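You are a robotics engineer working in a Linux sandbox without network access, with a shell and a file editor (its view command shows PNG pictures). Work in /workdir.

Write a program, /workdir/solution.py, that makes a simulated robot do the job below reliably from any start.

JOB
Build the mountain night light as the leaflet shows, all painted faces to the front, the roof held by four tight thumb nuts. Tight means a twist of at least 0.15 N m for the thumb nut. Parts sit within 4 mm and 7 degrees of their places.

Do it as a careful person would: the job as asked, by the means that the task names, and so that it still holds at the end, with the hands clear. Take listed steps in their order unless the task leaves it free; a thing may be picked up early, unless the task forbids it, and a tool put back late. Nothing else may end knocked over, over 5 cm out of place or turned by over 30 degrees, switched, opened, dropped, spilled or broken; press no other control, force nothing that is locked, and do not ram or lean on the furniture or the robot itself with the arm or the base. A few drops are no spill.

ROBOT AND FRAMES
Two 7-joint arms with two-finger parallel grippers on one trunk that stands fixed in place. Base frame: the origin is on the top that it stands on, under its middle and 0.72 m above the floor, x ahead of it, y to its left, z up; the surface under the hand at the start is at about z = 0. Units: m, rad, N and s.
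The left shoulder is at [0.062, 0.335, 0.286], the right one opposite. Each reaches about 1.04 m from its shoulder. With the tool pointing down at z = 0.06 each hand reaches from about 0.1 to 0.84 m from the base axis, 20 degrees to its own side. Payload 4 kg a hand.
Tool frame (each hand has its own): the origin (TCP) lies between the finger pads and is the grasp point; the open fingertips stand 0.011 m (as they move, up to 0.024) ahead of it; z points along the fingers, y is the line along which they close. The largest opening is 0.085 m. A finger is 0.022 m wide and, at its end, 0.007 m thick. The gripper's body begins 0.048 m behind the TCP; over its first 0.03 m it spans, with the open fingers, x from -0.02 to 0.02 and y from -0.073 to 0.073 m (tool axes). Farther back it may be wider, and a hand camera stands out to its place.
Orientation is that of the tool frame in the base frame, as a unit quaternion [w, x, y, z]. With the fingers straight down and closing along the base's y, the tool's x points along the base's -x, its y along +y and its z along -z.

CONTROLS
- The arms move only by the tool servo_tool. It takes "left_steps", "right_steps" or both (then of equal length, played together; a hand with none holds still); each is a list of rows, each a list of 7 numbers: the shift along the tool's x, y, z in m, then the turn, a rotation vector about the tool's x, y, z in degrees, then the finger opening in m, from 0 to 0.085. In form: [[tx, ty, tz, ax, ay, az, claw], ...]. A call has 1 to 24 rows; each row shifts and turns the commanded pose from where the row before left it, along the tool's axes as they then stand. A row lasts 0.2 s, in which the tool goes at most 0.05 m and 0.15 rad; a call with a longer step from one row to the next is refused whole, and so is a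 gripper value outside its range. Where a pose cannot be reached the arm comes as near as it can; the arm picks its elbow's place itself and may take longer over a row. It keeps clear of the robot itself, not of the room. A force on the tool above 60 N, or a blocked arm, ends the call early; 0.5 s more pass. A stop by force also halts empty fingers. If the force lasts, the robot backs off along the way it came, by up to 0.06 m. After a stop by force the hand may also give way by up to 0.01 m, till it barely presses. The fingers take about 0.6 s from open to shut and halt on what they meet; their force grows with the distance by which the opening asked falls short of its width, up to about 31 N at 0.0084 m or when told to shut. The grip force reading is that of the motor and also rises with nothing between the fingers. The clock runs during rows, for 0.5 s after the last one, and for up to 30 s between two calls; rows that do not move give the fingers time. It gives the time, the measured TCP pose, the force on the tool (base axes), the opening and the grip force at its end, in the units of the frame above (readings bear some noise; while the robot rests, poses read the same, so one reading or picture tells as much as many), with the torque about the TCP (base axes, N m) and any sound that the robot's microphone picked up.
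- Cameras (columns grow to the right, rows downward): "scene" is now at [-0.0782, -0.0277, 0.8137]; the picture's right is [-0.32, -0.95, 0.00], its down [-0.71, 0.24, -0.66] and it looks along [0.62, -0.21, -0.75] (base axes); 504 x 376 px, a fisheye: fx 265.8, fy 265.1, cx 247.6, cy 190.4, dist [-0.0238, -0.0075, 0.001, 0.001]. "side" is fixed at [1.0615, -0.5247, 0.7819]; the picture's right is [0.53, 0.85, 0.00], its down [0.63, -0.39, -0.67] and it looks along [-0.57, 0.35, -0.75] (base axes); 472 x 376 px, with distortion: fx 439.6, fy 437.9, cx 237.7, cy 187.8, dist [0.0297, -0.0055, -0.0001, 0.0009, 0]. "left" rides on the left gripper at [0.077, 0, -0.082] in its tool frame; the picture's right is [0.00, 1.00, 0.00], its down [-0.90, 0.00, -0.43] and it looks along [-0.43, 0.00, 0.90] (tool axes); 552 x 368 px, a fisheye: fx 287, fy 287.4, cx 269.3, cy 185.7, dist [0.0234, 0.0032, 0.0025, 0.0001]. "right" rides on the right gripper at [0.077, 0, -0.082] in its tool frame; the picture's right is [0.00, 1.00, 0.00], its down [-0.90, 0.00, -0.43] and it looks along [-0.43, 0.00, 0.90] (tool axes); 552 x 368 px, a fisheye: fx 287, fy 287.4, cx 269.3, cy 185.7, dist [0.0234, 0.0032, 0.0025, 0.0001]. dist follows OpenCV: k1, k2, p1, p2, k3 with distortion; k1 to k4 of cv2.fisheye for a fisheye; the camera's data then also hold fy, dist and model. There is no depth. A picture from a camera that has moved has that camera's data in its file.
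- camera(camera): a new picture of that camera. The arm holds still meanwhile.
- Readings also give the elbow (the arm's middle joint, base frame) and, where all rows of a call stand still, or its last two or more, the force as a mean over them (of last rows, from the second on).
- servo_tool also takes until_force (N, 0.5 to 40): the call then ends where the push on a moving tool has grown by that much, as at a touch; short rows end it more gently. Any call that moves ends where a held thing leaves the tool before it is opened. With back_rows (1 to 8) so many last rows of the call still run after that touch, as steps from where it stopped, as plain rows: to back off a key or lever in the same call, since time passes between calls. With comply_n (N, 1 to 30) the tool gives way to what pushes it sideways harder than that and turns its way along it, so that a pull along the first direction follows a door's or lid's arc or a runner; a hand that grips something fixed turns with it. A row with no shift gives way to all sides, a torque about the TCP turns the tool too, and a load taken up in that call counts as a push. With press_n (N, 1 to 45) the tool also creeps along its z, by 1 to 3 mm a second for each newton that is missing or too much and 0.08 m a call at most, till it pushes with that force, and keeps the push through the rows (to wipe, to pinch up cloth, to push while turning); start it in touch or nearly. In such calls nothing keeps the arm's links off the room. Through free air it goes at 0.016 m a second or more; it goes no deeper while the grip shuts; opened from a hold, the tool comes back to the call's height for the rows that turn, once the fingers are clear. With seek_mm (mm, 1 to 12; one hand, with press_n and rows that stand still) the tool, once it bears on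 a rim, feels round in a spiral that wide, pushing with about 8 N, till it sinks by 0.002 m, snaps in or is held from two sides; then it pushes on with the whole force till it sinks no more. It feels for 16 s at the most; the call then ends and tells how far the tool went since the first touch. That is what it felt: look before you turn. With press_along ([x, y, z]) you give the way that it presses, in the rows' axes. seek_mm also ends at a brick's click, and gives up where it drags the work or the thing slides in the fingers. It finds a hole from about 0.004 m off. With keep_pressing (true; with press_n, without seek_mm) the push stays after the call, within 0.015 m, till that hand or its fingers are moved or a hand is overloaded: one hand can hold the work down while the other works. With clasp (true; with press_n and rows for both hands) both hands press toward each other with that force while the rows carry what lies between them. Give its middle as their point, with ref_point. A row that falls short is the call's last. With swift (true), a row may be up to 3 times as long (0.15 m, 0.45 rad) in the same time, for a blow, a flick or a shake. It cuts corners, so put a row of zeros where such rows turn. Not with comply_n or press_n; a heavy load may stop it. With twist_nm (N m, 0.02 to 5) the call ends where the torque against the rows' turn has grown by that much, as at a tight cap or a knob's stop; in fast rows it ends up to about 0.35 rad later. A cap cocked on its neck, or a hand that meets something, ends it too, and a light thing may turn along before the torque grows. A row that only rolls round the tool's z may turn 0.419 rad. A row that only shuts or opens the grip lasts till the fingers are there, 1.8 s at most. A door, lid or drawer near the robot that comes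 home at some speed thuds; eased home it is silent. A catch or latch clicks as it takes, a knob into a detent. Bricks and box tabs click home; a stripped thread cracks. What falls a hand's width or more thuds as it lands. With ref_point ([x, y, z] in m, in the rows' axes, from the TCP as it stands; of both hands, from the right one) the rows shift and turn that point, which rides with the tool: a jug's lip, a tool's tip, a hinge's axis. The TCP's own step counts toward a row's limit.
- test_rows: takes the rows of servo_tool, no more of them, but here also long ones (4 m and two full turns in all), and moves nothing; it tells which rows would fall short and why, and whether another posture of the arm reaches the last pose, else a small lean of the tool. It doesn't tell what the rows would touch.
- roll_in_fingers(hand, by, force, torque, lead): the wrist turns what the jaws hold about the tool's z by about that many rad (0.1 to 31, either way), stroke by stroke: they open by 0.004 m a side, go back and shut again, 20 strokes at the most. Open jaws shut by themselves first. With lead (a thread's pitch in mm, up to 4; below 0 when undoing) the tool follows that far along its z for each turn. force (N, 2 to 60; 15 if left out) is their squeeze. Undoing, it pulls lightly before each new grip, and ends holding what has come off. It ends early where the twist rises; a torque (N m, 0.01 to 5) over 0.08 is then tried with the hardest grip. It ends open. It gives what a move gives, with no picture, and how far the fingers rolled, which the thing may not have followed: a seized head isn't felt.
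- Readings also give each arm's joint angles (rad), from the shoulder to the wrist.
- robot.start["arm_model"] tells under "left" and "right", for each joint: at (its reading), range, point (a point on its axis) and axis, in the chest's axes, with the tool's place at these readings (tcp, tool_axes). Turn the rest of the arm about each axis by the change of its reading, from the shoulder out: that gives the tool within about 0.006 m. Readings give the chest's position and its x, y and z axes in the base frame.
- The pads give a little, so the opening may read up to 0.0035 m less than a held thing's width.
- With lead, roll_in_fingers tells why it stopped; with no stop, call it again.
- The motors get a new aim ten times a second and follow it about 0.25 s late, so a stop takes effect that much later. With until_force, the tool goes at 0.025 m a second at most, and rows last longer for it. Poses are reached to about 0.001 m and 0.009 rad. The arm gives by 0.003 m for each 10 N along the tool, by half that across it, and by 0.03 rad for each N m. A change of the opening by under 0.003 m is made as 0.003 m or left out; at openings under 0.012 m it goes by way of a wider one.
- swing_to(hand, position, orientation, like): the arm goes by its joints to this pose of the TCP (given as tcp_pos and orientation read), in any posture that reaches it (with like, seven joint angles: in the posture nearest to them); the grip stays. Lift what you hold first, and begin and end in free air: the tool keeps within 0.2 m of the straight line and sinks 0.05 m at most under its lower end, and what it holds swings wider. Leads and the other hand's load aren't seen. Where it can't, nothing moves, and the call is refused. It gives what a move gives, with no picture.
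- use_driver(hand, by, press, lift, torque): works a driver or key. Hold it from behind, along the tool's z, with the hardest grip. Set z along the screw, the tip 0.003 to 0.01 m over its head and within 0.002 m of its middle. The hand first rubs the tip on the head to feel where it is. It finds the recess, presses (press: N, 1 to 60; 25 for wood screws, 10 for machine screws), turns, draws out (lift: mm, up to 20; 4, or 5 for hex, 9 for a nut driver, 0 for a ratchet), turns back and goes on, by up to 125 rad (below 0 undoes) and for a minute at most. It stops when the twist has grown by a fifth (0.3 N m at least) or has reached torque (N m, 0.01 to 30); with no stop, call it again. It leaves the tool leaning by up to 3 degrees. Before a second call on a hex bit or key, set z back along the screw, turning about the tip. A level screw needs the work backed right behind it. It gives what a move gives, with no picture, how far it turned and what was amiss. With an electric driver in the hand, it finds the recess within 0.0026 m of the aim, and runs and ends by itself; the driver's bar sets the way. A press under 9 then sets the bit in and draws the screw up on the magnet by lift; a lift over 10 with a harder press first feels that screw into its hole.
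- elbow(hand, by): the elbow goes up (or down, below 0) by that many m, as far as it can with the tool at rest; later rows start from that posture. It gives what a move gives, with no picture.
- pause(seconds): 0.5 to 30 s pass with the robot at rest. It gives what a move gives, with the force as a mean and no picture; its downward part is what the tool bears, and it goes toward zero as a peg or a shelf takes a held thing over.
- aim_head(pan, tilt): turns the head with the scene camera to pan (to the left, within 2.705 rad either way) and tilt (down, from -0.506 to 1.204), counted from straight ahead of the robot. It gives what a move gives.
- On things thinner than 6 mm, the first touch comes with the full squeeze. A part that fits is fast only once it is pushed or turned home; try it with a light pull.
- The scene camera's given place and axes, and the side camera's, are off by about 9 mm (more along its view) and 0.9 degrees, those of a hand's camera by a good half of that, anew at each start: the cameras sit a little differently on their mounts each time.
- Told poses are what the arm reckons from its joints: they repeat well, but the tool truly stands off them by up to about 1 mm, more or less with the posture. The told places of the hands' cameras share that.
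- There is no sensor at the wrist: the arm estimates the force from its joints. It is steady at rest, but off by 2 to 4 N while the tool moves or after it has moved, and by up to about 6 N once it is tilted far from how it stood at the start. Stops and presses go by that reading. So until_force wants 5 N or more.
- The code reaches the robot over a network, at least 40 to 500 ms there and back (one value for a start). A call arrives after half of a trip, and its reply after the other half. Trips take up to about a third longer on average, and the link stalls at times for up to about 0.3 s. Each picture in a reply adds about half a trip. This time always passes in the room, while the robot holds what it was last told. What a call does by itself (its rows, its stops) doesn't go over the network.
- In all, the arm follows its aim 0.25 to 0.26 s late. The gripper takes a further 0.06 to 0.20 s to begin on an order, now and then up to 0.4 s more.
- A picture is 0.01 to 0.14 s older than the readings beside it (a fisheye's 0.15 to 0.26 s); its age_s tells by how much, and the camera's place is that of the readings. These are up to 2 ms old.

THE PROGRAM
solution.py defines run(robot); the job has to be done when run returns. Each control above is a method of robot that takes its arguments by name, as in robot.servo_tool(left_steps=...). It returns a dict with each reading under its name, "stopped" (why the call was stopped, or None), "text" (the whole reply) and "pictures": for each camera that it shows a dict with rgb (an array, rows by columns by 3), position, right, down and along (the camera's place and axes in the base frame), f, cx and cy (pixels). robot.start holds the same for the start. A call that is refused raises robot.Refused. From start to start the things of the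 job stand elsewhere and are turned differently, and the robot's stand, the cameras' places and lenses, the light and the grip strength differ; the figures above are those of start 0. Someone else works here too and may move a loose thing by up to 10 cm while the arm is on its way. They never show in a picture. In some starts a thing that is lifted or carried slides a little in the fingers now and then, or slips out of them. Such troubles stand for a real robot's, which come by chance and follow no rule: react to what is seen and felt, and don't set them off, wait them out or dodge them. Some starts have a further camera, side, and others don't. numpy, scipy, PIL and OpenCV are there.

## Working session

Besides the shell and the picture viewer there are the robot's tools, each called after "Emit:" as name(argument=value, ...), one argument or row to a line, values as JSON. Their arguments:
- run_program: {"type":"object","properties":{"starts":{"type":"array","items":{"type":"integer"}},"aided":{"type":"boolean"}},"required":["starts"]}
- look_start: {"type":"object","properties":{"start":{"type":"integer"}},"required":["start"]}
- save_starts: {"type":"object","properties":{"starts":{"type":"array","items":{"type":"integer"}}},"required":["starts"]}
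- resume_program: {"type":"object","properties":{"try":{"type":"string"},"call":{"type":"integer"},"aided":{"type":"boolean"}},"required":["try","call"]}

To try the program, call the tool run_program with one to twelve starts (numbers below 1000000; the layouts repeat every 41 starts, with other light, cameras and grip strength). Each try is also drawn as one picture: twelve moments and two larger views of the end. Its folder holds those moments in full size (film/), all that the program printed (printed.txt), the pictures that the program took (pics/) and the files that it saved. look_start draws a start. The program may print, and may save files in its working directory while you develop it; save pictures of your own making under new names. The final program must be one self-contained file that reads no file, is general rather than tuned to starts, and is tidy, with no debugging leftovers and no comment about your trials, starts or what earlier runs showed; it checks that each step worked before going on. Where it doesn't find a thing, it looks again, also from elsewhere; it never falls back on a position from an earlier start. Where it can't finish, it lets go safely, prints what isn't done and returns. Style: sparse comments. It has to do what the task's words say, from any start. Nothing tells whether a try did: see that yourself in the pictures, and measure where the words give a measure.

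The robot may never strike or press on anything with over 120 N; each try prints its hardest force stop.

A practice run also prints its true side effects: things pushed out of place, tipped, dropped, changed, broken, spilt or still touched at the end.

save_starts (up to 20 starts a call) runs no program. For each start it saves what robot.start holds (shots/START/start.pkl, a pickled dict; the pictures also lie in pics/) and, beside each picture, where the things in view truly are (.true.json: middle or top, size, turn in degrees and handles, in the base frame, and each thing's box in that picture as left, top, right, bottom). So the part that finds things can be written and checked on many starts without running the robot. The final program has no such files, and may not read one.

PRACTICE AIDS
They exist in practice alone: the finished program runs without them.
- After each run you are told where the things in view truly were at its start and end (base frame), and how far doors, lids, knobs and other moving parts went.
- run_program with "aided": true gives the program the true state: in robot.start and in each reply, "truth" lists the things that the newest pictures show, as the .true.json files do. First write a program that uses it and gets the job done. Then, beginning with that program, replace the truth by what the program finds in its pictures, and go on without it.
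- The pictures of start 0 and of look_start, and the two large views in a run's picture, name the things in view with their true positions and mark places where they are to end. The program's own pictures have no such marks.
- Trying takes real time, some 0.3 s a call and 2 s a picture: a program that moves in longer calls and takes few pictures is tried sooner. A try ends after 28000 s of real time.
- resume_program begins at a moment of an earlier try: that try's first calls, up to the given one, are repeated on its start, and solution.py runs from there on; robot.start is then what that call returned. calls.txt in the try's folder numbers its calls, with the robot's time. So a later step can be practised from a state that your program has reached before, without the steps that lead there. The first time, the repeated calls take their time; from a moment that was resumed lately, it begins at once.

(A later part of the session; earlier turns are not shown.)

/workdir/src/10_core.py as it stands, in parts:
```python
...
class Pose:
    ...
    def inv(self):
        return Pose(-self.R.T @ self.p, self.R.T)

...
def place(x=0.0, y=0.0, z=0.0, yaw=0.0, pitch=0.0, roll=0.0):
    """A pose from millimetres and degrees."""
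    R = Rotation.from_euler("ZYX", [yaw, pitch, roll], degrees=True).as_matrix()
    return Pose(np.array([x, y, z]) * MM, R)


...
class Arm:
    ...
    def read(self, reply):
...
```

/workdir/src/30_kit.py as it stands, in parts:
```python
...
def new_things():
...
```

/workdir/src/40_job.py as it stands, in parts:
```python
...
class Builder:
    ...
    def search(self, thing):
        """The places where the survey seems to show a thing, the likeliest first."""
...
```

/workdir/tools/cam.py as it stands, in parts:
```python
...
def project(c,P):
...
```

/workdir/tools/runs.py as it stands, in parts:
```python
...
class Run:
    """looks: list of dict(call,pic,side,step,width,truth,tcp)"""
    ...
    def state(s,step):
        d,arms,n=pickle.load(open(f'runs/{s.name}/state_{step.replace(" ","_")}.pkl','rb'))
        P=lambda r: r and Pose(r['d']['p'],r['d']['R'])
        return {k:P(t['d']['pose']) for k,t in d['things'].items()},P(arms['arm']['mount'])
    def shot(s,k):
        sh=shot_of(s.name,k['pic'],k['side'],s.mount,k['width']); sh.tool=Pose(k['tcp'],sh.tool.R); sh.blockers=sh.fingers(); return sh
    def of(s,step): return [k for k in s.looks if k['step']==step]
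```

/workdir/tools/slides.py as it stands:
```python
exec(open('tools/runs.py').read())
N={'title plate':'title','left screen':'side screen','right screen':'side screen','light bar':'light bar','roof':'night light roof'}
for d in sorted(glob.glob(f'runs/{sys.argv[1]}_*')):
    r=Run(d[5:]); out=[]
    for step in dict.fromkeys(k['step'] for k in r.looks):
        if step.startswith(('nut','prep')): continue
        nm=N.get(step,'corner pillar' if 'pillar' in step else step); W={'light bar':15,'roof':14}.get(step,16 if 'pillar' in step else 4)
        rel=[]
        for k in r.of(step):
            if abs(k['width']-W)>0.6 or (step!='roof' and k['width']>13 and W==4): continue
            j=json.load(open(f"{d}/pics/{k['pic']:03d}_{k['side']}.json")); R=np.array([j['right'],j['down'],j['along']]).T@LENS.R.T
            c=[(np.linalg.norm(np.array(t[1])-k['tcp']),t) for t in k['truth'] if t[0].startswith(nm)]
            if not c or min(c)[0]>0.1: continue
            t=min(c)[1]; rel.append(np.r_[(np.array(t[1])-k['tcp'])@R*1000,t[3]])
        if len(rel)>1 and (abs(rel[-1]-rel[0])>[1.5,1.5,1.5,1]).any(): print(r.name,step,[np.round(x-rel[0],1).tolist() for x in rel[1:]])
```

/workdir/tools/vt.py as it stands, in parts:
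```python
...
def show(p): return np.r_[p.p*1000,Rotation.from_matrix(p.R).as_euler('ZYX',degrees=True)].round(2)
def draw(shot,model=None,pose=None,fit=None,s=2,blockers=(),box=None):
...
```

```bash
cd /workdir && for r in 1 15 5 43 9; do echo start $r; grep -m1 gripped runs/013_start$r/log.txt | cut -c1-100; grep -E "tight\?|undo" runs/013_start$r/log.txt | cut -c1-260; done; grep -h -A3 "truly\|moving\|went" runs/013_start1/printed.txt | cut -c1-400 | head; sed -n '/== nut 4/,$p' runs/013_start1/log.txt | grep -E "stroke|twists" | cut -c1-170
```

```text
start 1
[40 76s]   gripped [-0.08 -0.16  0.59 -0.24 -0.32  0.17] 3.9 38.7 [ 0.7 -0.2  2.4]
[498 812s]   tight? 0.33 0.33
[558 962s]   tight? 0.28 0.38
[629 1129s]   tight? 0.18 0.31
[714 1322s]   tight? 0.25 0.3
[729 1340s]   undo [[-0.15, -0.2, -0.62, -0.57, -0.32, -0.12, -0.18, -0.02, -0.25, -0.23, -0.26, -0.19, -0.02, 0.0], [-0.14, -0.09, -0.41, -0.15, -0.36, -0.25, -0.14, -0.18, -0.23, -0.04, -0.29, -0.12, -0.03, -0.18]]
start 15
[40 71s]   gripped [-0.36 -0.04  0.22 -0.04  0.17 -0.06] 4.0 22.1 [-0.1  0.7  0.2]
[443 680s]   tight? 0.19 0.25
[506 824s]   tight? 0.15 0.25
[569 971s]   tight? 0.11 0.17
[651 1142s]   tight? 0.13 0.23
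[666 1158s]   undo [[0.04, -0.01, 0.11, 0.07, -0.15, -0.04, -0.03, 0.09, 0.09, -0.06, -0.06, -0.13, -0.02, 0.05], [-0.2, -0.14, 0.02, -0.04, -0.14, -0.25, -0.14, -0.24, -0.12, -0.1, -0.24, -0.07, -0.25, -0.13]]
start 5
[40 75s]   gripped [-0.74 -0.1  -0.4   0.21  0.15  0.02] 4.1 24.7 [-0.2  0.1  0.5]
[437 718s]   tight? 0.19 0.27
[500 865s]   tight? 0.19 0.28
[563 1020s]   tight? 0.02 0.08
[659 1226s]   tight? 0.2 0.28
[674 1244s]   undo [[-0.05, -0.11, -0.03, -0.15, -0.16, -0.22, -0.27, -0.13, -0.1, 0.01, -0.09, -0.31, -0.31, -0.29], [0.0, 0.12, 0.22, 0.04, 0.02, 0.03, -0.12, 0.16, 0.0, 0.06, 0.0, -0.05, -0.05, -0.05]]
start 43
[41 78s]   gripped [-0.    0.04 -0.07 -0.09 -0.06  0.24] 4.0 29.4 [-0.7  0.2  1.8]
start 9
[40 74s]   gripped [-0.69  0.11 -0.29 -0.39 -0.11  0.13] 4.1 17.3 [1.2 1.7 0.8]
[517 823s]   tight? 0.14 0.22
[675 1206s]   stroke 0 [-0.97 -3.01  4.05] [-2.2 -7.4  3.6] -0.11 0.1 22.8 21.1
[676 1215s]   stroke 1 [ 0.62 -2.09  3.55] [ 0.9 -4.7  1. ] -0.24 -0.22 22.3 19.8
[679 1225s]   stroke 2 [-0.28 -1.9   2.45] [ 3.5 -5.4  0.7] -0.1 0.0 22.3 19.8
[680 1233s]   stroke 3 [-0.48 -2.41  2.65] [-0.4 -6.1  3.1] -0.06 -0.21 22.8 20.3
[681 1241s]   stroke 4 [-0.78 -2.31  2.55] [-0.9 -5.4  2.2] -0.12 0.06 22.8 20.5
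[684 1251s]   stroke 5 [ 0.21 -1.3   2.45] [-2.2 -3.5  0.5] -0.1 -0.07 22.8 16.8
[685 1259s]   stroke 6 [-0.5  -0.91  1.45] [ 1.5 -3.  -0.2] -0.16 -0.02 22.8 19.7
[688 1268s]   stroke 7 [-0.4  -0.81  1.45] [ 0.4 -4.   1.5] -0.04 -0.17 22.8 20.4
[689 1276s]   stroke 8 [-0.98 -2.51  2.05] [ 0.8 -6.1  3.5] -0.08 0.05 22.3 21.0
[692 1286s]   stroke 9 [-0.01 -0.1   1.25] [ 1.8 -3.3  0. ] -0.16 -0.04 22.8 21.6
[693 1293s]   stroke 10 [-1.42  1.28 -0.65] [-0.5 -0.7  0.4] -0.1 0.17 22.8 17.8
[700 1303s]   twists [-0.07  0.08] [[-0.05, -0.07, -0.09, -0.05, -0.11, -0.08], [0.05, 0.05, 0.19, 0.1, 0.09, -0.01]] 1.6
[704 1308s]   twists [0.17 0.31] [[0.05, 0.15, 0.31], [0.26, 0.29, 0.38]] 43.0
[707 1312s]   twists [0.2  0.34] [[0.17, 0.21, 0.23], [0.43, 0.34, 0.25]] 42.4
[710 1316s]   twists [0.13 0.37] [[0.16, 0.04, 0.19], [0.58, 0.26, 0.26]] 42.8
[713 1320s]   twists [0.11 0.41] [[0.1, 0.16, 0.06], [0.37, 0.44, 0.43]] 43.1
[736 1349s]   twists [0.09 0.29] [[0.19, 0.08, 0.17, 0.05, -0.03, 0.1], [0.56, 0.39, 0.42, 0.1, 0.03, 0.23]] 43.1
```

```bash
cd /workdir && cat tools/jumps.py | head -20; python3 tools/jumps.py 013 2>&1 | cut -c1-200 | head -30; sed -n '/== title/,/== pine/p' runs/013_start60/log.txt | grep -v "search\|File\|\^\|~" | cut -c1-200 | head; grep "out of reach" runs/013_start{60,6,12}/trace.txt | cut -c1-420 | head -5; grep -h "leant\|hardest press" runs/013_start12/trace.txt | cut -c1-400 | head -3
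```

```text
import sys,ast,re,json,glob,numpy as np
for d in sys.argv[1:]:
    call=None; print('==',d); known={}
    for f in glob.glob(d+'/pics/000_*.true.json')+glob.glob('shots/'+d.split('start')[1]+'/pics/*.true.json'):
        for t in json.load(open(f))['things']: known.setdefault(t['name'],[]).append(np.array(t['centre']))
    for l in open(d+'/trace.txt'):
        if l.startswith('    truth'):
            for n,c,y,t in ast.literal_eval(l[10:]):
                c=np.array(c); old=known.setdefault(n,[])
                if old and min(np.linalg.norm(c-o) for o in old)>0.0025 and abs(c[2]-old[0][2])<0.003: print(call,n,old[-1],c,y,t); old.append(c)
                elif not old: old.append(c)
        else: call=l.split()[0]
== 013
Traceback (most recent call last):
  File "/workdir/tools/jumps.py", line 4, in <module>
    for f in glob.glob(d+'/pics/000_*.true.json')+glob.glob('shots/'+d.split('start')[1]+'/pics/*.true.json'):
                                                                     ~~~~~~~~~~~~~~~~^^^
IndexError: list index out of range
[20 46s] == title plate
[35 77s]   refit panel rack [ 0.03 -0.79  0.08  0.03  0.    0.  ] 0.99 122 [0.07 0.07 0.25 0.   0.   0.04]
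[35 77s]   chose [-28.9   -0.    29.03 180.   -22.   180.  ] 13.81
[36 84s] TROUBLE title plate Trouble('a pose is out of reach') ised(clear + 8), TRAVEL)
    self.move(*[b for a, b in zip(way, way[1:]) if max(apart(a, b)) > 0.01] or [goal])
    self.send([row for goal in goals for row in self.rows_to(goal, step, turn)])
    raise Trouble(stopped)
<run_path>.Trouble: a pose is out of reach

[51 108s] == pine
runs/013_start60/trace.txt:36 84.2 servo_tool {'right_steps': 24} [0.1809, -0.2744, 0.204] [-0.1, -0.1, -0.1] [-0.02, -0.02, 0.05] 0.0143 0.1 [-1.801, 0.565, -2.318, 2.475, 0.29, 0.995, 0.801] None ["right hand out of reach, approached as far as the arm can: row 12 (row 12: the arm would meet the robot's body; short by 0.001 m and 0.07 rad)", "right joints allow a turn about the tool's z of: [3.665, -1.222]"]
runs/013_start6/trace.txt:444 579.7 servo_tool {'left_steps': 6} [0.6306, -0.0273, 0.2721] [-0.9, 0.4, 1.2] [-0.06, 0.01, -0.26] 0.0255 0.0 [0.555, 1.145, -0.11, 0.031, 0.106, 1.963, -1.356] None ['left hand out of reach, approached as far as the arm can: row 1 (row 1: joint 4 at its end (1 is at the shoulder); short by 0.009 m and 0.0 rad)', "left joints allow a turn about the tool's z of: [4.363, -1.571]"]
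runs/013_start12/trace.txt:637 918.5 servo_tool {'left_steps': 9} [0.5463, 0.0025, 0.1725] [0.7, -0.4, 7.7] [0.01, 0.19, 0.12] 0.0224 33.7 [0.138, 1.389, -1.876, 1.143, 1.534, 1.918, 3.061] None ['left hand out of reach, approached as far as the arm can: row 2 (row 2: joint 7 at its end (1 is at the shoulder); short by 0.002 m and 0.14 rad)', "left joints allow a turn about the tool's z of: [0.0, -6.109]"]
runs/013_start12/trace.txt:641 923.9 servo_tool {'left_steps': 6} [0.5451, 0.0042, 0.1983] [1.1, 1.3, -0.4] [-0.23, 0.27, -0.03] 0.0324 0.0 [0.18, 1.421, -2.042, 1.11, 1.651, 2.053, 3.061] None ['left hand out of reach, approached as far as the arm can: row 4 (row 4: joint 6, 7 at its end (1 is at the shoulder); short by 0.011 m and 0.0 rad)', "left joints allow a turn about the tool's z of: [0.0, -6.109]", 'the left
641 923.9 servo_tool {'left_steps': 6} [0.5451, 0.0042, 0.1983] [1.1, 1.3, -0.4] [-0.23, 0.27, -0.03] 0.0324 0.0 [0.18, 1.421, -2.042, 1.11, 1.651, 2.053, 3.061] None ['left hand out of reach, approached as far as the arm can: row 4 (row 4: joint 6, 7 at its end (1 is at the shoulder); short by 0.011 m and 0.0 rad)', "left joints allow a turn about the tool's z of: [0.0, -6.109]", 'the left upper 
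```

```bash
cd /workdir && for r in 1 4 5 8 9 11 15 43 60; do echo -n "$r: "; grep "search nut" runs/013_start$r/log.txt | awk '{print}' | python3 -c "
import sys,re
o=[]
for l in list(sys.stdin)[:10]:
    m=re.search(r'nut ([\d.]+) \[\s*(\S+)\s+(\S+).*?\] ([\d.]+)',l)
    if float(m[4])>0.5:o.append(f'({float(m[2]):.0f},{float(m[3]):.0f}) {m[1]}/{m[4]}')
print(' '.join(o))"; done; grep -c "look_round\|search" runs/013_start15/log.txt; tail -5 runs/013_start12/trace.txt | grep -v truth | cut -c1-300
```

```text
1: (259,-107) 0.82/0.84 (191,-119) 0.8/0.86 (135,-119) 0.66/0.96 (303,-118) 0.42/1.0 (303,-67) 0.4/0.9
4: (117,-102) 0.82/0.94 (246,-119) 0.81/0.98 (199,-116) 0.8/1.0 (302,-119) 0.51/1.0 (238,-70) 0.43/0.51
5: (246,-119) 0.75/0.91 (191,-119) 0.73/0.9 (302,-119) 0.69/0.94 (135,-119) 0.66/0.9 (299,-70) 0.47/0.62
8: (192,-120) 0.81/0.99 (247,-120) 0.81/0.93 (136,-120) 0.74/0.9 (307,-104) 0.43/1.0 (301,-71) 0.39/0.79
9: (246,-119) 0.73/0.81 (190,-119) 0.66/0.9 (134,-119) 0.56/0.94 (305,-104) 0.4/0.96
11: (191,-120) 0.75/0.99 (247,-120) 0.75/0.94 (136,-106) 0.61/0.99 (303,-120) 0.45/1.0 (302,-70) 0.37/0.84
15: (190,-119) 0.81/0.98 (246,-119) 0.81/0.92 (135,-119) 0.77/0.97 (302,-119) 0.51/0.98 (299,-70) 0.43/0.74
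43: (191,-119) 0.82/1.0 (247,-119) 0.81/0.9 (288,-102) 0.75/0.99 (143,-104) 0.49/1.0
60: (210,-117) 0.81/0.92 (247,-118) 0.8/0.88 (135,-119) 0.71/0.95 (320,-126) 0.42/0.94
32
638 919.8 pause {'seconds': 0.5} [0.5462, 0.0025, 0.1725] [0.8, -0.3, 7.6] [0.02, 0.18, 0.12] 0.0224 33.8 [0.138, 1.389, -1.876, 1.143, 1.534, 1.918, 3.06] None []
639 919.8 camera {'camera': 'left'} None None None None None None None 
640 922.4 servo_tool {'left_steps': 3} [0.5462, 0.0025, 0.1725] [1.5, -0.6, 0.2] [-0.05, 0.17, 0.13] 0.0324 0.1 [0.136, 1.388, -1.874, 1.145, 1.532, 1.915, 3.06] None ["left joints allow a turn about the tool's z of: [0.0, -6.109]"]
641 923.9 servo_tool {'left_steps': 6} [0.5451, 0.0042, 0.1983] [1.1, 1.3, -0.4] [-0.23, 0.27, -0.03] 0.0324 0.0 [0.18, 1.421, -2.042, 1.11, 1.651, 2.053, 3.061] None ['left hand out of reach, approached as far as the arm can: row 4 (row 4: joint 6, 7 at its end (1 is at the shoulder); short by 0.01
```

```bash
cd /workdir && python3 tools/jumps.py runs/013_start{1,4,5,8,9,11,15,43} 2>&1 | cut -c1-110 | grep -v "night light base" | awk '/==/{n=0} n<5{print} {n++}'; python3 - <<'E'
exec(open('/workdir/tools/runs.py').read())
r=Run('013_start1'); k=r.of('title plate')[:4]
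a=[draw(r.shot(x),s=1) for x in k]
r=Run('013_start43'); k=r.of('pine'); print(len(k),[t for t in k[-1]['truth']+k[-3]['truth'] if 'pine' in t[0]])
a+=[draw(r.shot(x),s=1) for x in (k[2],k[4])]
cv2.imwrite('view/a.png',np.vstack([np.hstack(a[i:i+2]) for i in (0,2,4)])[...,::-1])
E
```

```text
== runs/013_start1
== runs/013_start4
== runs/013_start5
== runs/013_start8
== runs/013_start9
== runs/013_start11
== runs/013_start15
== runs/013_start43
5 side screen [ 0.222 -0.134  0.063] [ 0.197 -0.105  0.063] 41.0 0
5 corner pillar [0.598 0.027 0.058] [0.635 0.058 0.058] 41.0 0
5 corner pillar [0.635 0.058 0.058] [0.671 0.09  0.058] 41.0 0
7 [('pine figure', [0.468, -0.138, 0.017], 32.0, 106), ('pine figure', [0.468, -0.138, 0.017], 32.0, 106)]
```

View /workdir/view/a.png

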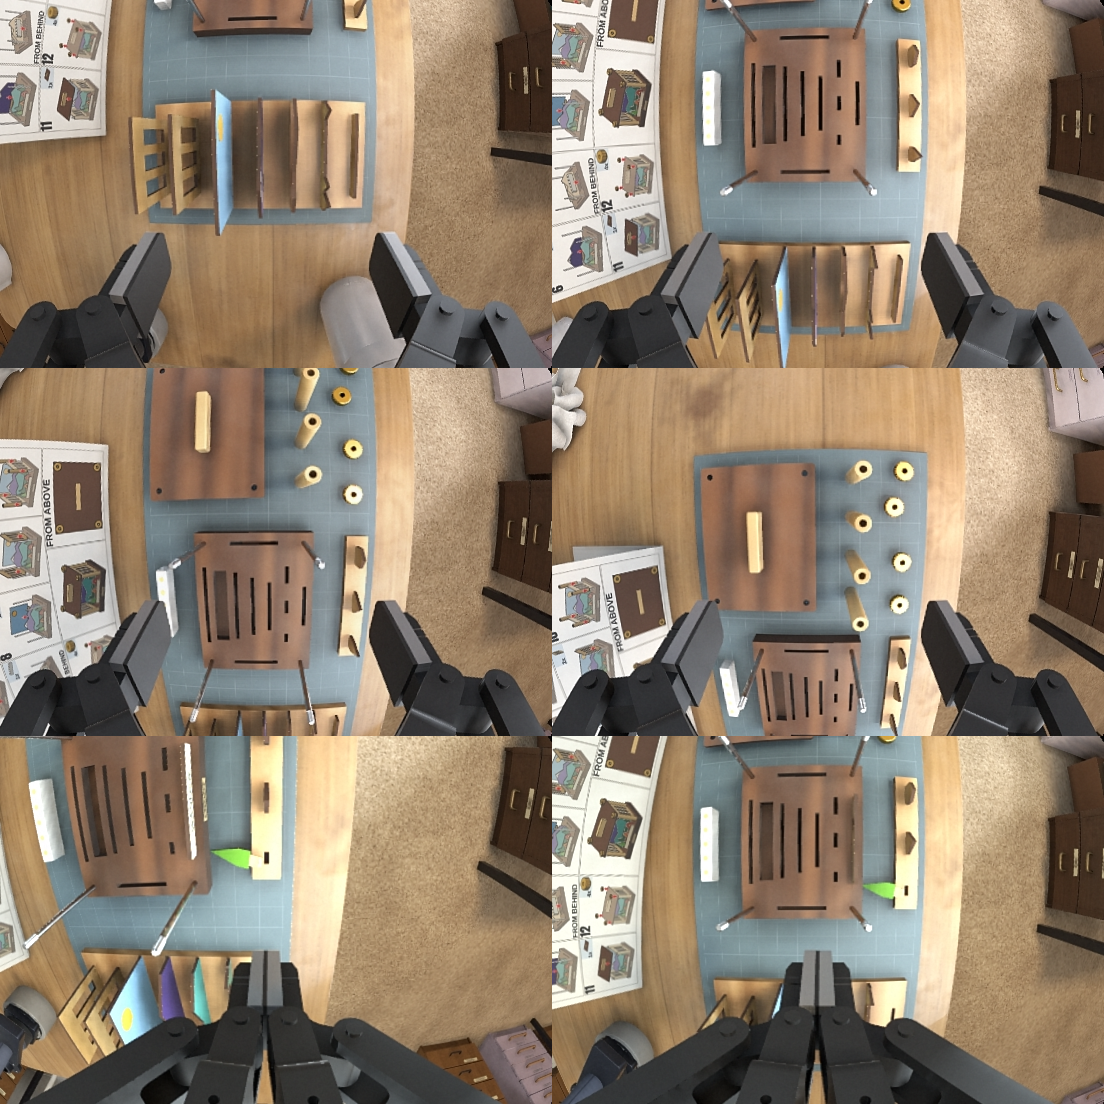

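```bash
cd /workdir && cat tools/reach.py | head -12; python3 - <<'E'
exec(open('/workdir/tools/vt.py').read())
import json
SH={'l':np.array([.062,.335,.286]),'r':np.array([.062,-.335,.286])}
rows=[]
for d in glob.glob('shots/*'):
    for f in glob.glob(d+'/pics/*scene.true.json'):
        t=[t for t in json.load(open(f))['things'] if t['name']=='night light base'][0]
    B=place(t['centre'][0]*1000,t['centre'][1]*1000,0,t['yaw'])
    def sp(s,x,y,z): return int(np.linalg.norm((B*place(x,y,z+309.5)).p-SH[s])*1000)
    rows.append((t['yaw']>20,sp('r',-240,-120,50),int(d[6:]),B.p[:2]*1000,t['yaw'],'R title/forest/screen',[sp('r',-240,-120,50),sp('r',-260,-83,50),sp('r',-240,106,116)],'R slot,rod',[sp('r',0,-60,64),sp('r',78,58,170)],'L title',sp('l',-240,-120,50),'slot',[sp('l',0,-60,64),sp('l',0,-60,206)],'figs',[sp('l',-58,-127,60),sp('l',60,-127,60)]))
rows.sort(key=lambda r:r[:2])
for r in rows[:22:2]+rows[22::3]: print(*r[2:])
print(sum(r[0] for r in rows),len(rows))
E
```

```text
exec(open('tools/vt.py').read())
import json,os
class FakeRobot: pass
def arms(n):
    r=FakeRobot(); r.start=pickle.load(open(f'shots/{n}/start.pkl','rb')); return Arm(r,'right'),Arm(r,'left')
def base_of(n):
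    for f in glob.glob(f'shots/{n}/pics/*.true.json'):
        for t in json.load(open(f))['things']:
            if t['name']=='night light base': return place(t['centre'][0]*1000,t['centre'][1]*1000,34,t['yaw'])
STARTS=sorted(int(d) for d in os.listdir('shots') if os.path.exists(f'shots/{d}/start.pkl'))
19 [ 449. -168.] 2.0 R title/forest/screen [172, 167, 331] R slot,rod [412, 550] L title 653 slot [689, 721] figs [719, 777]
14 [ 477. -210.] -1.0 R title/forest/screen [188, 176, 325] R slot,rod [428, 560] L title 686 slot [738, 768] figs [763, 826]
18 [ 469. -158.] 0.0 R title/forest/screen [191, 189, 356] R slot,rod [432, 572] L title 639 slot [692, 723] figs [716, 780]
4 [ 469. -137.] 3.0 R title/forest/screen [199, 196, 361] R slot,rod [441, 580] L title 633 slot [677, 709] figs [704, 765]
15 [ 472. -136.] 5.0 R title/forest/screen [204, 198, 355] R slot,rod [446, 582] L title 642 slot [679, 711] figs [708, 767]
9 [ 497. -136.] 6.0 R title/forest/screen [228, 218, 363] R slot,rod [470, 603] L title 654 slot [695, 727] figs [723, 783]
1 [ 511. -171.] 3.0 R title/forest/screen [229, 217, 356] R slot,rod [472, 602] L title 677 slot [729, 759] figs [754, 818]
20 [ 533. -212.] -5.0 R title/forest/screen [234, 226, 373] R slot,rod [478, 611] L title 686 slot [769, 798] figs [784, 858]
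10 [ 527. -160.] 5.0 R title/forest/screen [249, 236, 365] R slot,rod [491, 619] L title 681 slot [732, 762] figs [757, 820]
29 [446. -41.] 39.0 R title/forest/screen [287, 254, 295] R slot,rod [496, 595] L title 681 slot [603, 639] figs [666, 677]
2 [448. -28.] 41.0 R title/forest/screen [298, 265, 300] R slot,rod [507, 603] L title 677 slot [596, 632] figs [659, 669]
22 [445.  13.] 39.0 R title/forest/screen [300, 272, 338] R slot,rod [524, 631] L title 632 slot [566, 604] figs [624, 642]
34 [463. -31.] 43.0 R title/forest/screen [320, 285, 300] R slot,rod [520, 610] L title 693 slot [609, 644] figs [673, 681]
37 [448.  35.] 44.0 R title/forest/screen [327, 296, 342] R slot,rod [545, 644] L title 631 slot [555, 594] figs [616, 630]
38 [459.   8.] 46.0 R title/forest/screen [336, 302, 320] R slot,rod [540, 631] L title 667 slot [580, 618] figs [645, 652]
6 [488.   3.] 46.0 R title/forest/screen [362, 327, 331] R slot,rod [561, 646] L title 685 slot [606, 642] figs [669, 679]
7 [492.  23.] 51.0 R title/forest/screen [391, 354, 338] R slot,rod [580, 657] L title 688 slot [597, 634] figs [663, 668]
21 38
```

```bash
cd /workdir && python3 - <<'E'
exec(open('/workdir/tools/runs.py').read())
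T=new_things(); ims=[]
for s in (8,9,60,15,5,1,4,11,43,6):
    r=Run(f'013_start{s}'); k=r.of('light bar')[-1]; sh=r.shot(k); base=r.state('sky')[0]['base']
    g=base*place(0,40.5,14)
    f=Fit([sh],T['light bar'].model,g,(1,1,5,0,5,0.5))
    print(s,[t[1:] for t in k['truth'] if t[0]=='light bar'],show(g.inv()*f.pose),round(f.share,2),f.spread)
    if s in (8,9,60,15):
        u=sh.project(g.p).astype(int); ims.append(draw(sh,T['light bar'].model,g,s=4,box=(u[0]-35,max(0,u[1]-65),u[0]+35,max(0,u[1]-65)+130)))
cv2.imwrite('view/a.png',np.hstack(ims)[...,::-1])
E
```

```text
8 [([0.446, 0.068, 0.041], 50.0, 8)] [-1.8  -0.16  5.42  0.06 -7.53 -0.  ] 1.0 [0.2  0.04 1.33 0.   0.88 0.08]
9 [([0.492, -0.09, 0.047], 6.0, 0)] [-0.32 -4.33  1.81 -0.22  1.18 -0.  ] 0.16 [0.25 0.13 2.14 0.   3.62 0.2 ]
60 [([0.448, -0.127, 0.041], 1.0, 8)] [-1.59  0.28  6.8  -0.37 -9.31  0.03] 1.0 [0.17 0.04 1.31 0.   0.86 0.08]
15 [([0.468, -0.096, 0.035], 5.0, 0)] [-0.17  0.41  1.19  0.02 -1.28 -0.  ] 1.0 [0.14 0.04 0.97 0.   0.94 0.08]
5 [([0.524, -0.16, 0.035], -2.0, 0)] [ 0.22 -0.23  1.02  0.12 -1.72 -0.  ] 1.0 [0.19 0.05 1.21 0.   1.04 0.09]
1 [([0.509, -0.13, 0.041], 3.0, 8)] [-2.31  0.12  7.08  0.13 -8.5  -0.01] 1.0 [0.15 0.03 1.22 0.   0.84 0.08]
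4 [([0.466, -0.097, 0.035], 3.0, 0)] [-0.39 -0.37  1.17 -0.11 -2.4   0.  ] 1.0 [0.14 0.04 1.08 0.   1.01 0.08]
11 [([0.422, 0.017, 0.035], 46.0, 0)] [-0.45  0.13  2.42 -0.47 -3.35  0.01] 1.0 [0.14 0.04 1.12 0.   0.99 0.08]
43 [([0.422, 0.003, 0.035], 41.0, 0)] [ 0.55 -0.33  0.74  0.17 -1.38 -0.  ] 1.0 [0.1  0.04 0.89 0.   1.01 0.08]
6 [([0.459, 0.032, 0.035], 45.0, 0)] [ 0.17  0.21  1.64 -0.5  -2.6   0.01] 1.0 [0.11 0.04 0.98 0.   0.98 0.08]
```

View /workdir/view/a.png

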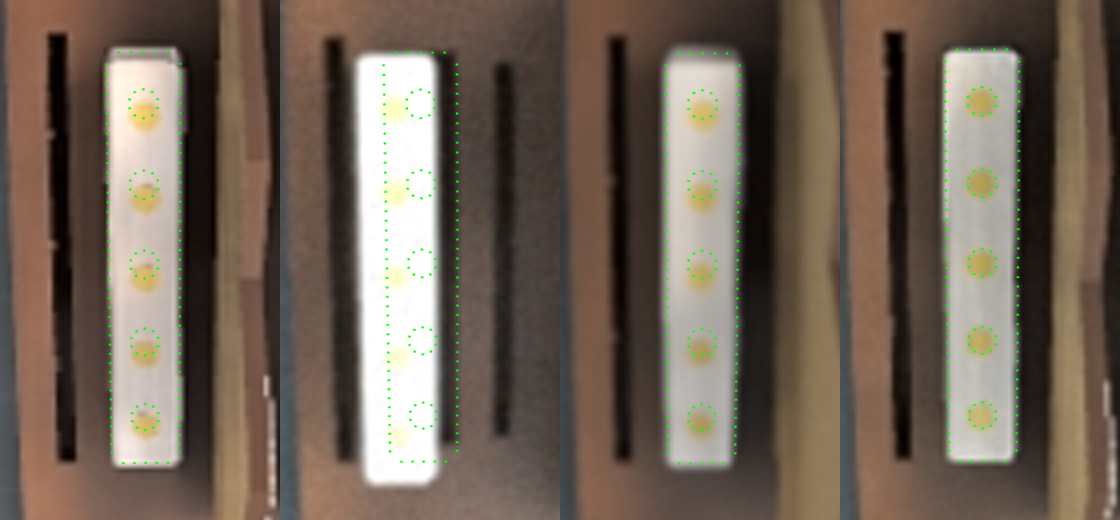

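```bash
cd /workdir && for d in runs/013_start{1,4,5,6,11,12,43} runs/008_*; do echo -n "${d:5} "; sed -n '/== light bar/,/== sky/p' $d/log.txt | grep -E "entry|refit base" | sed 's/^\[[^]]*\] *//; s/refit base//; s/  */ /g' | awk '/entry/{printf "%s %s %s %s %s %s | ",$1,$2,$3,$4,$5,$6; next}{printf "%s %s %s | ",$1,$2,$3}'; echo; done; python3 tools/slides.py 013 | grep -i "bar\|pillar"
```

```text
013_start1 [-0.36 -0.31 -0.14 | [ 0.06 -0.41 | entry True [0.37 0.14 4.63] [-0.03 | [ 0.2 0.47 | 
013_start4 [ 0.04 0.22 | [0.16 0.16 0.05 | entry True [ 0.47 -0.31 1.44] | [ 0.1 -0.21 | 
013_start5 [ 0.3 0.03 | [-0.06 -0.32 0.11 | entry True [-0.06 -0.19 0.46] [-0.17 | [-0.37 -0.24 -0.21 | 
013_start6 [ 0.35 0.58 | [-0.42 -0.45 0.03 | entry True [ 0.52 -0.64 0.06] | [ 0.24 -0.29 | 
013_start11 [ 0.73 -0.22 | [-0.3 -0.1 0.37 | entry True [-0.21 0.13 0.03] [-0.14 | [ 0.03 0.29 | 
013_start12 [ 0.08 -0.01 | [-0.13 0.02 0.02 | entry False [ 0.4 -0.16 -0.68] | [-0.01 -0.1 0.07 | 
013_start43 [ 0.06 0.35 | [-0.19 0. 0.18 | entry True [ 0.69 -0.47 -0.04] | [-0. -0.38 0.05 | 
008_start10 
008_start19 
008_start2 
008_start3 
008_start37 
013_start1 light bar [[0.3, -1.0, -0.0, 16.0], [0.4, -0.0, -0.4, 16.0]]
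013_start1 pillar 3 [[0.3, 0.5, -0.6, 0.0], [0.7, 0.4, -0.6, 4.0], [0.7, 0.4, -0.6, 4.0]]
013_start11 light bar [[0.1, -0.2, 0.1, 16.0], [0.2, 0.1, 0.1, 17.0]]
013_start12 light bar [[-0.1, 0.1, -0.4, 16.0], [0.1, 0.2, -0.2, 16.0]]
013_start15 light bar [[-0.6, 0.3, -0.1, 16.0], [-0.6, 0.0, -0.4, 16.0]]
013_start4 light bar [[0.2, -0.1, -0.3, 16.0], [-0.2, -0.0, 0.2, 16.0]]
013_start43 light bar [[-0.0, 0.5, -0.2, 12.0], [-0.2, 0.3, -0.2, 12.0]]
013_start5 light bar [[-1.0, -0.4, -0.2, 16.0], [-0.3, -0.2, -0.7, 16.0]]
013_start6 light bar [[-0.2, -0.2, -0.7, 16.0], [-0.7, 0.2, 0.4, 16.0]]
013_start60 light bar [[-0.1, -0.5, 0.3, 15.0], [-0.5, 0.1, -0.4, 16.0]]
013_start8 light bar [[-0.1, 0.2, -0.0, 16.0], [-0.2, 0.1, -0.1, 16.0]]
013_start9 light bar [[0.6, -0.8, -0.2, 12.0], [-0.1, -0.7, 0.2, 13.0]]
```

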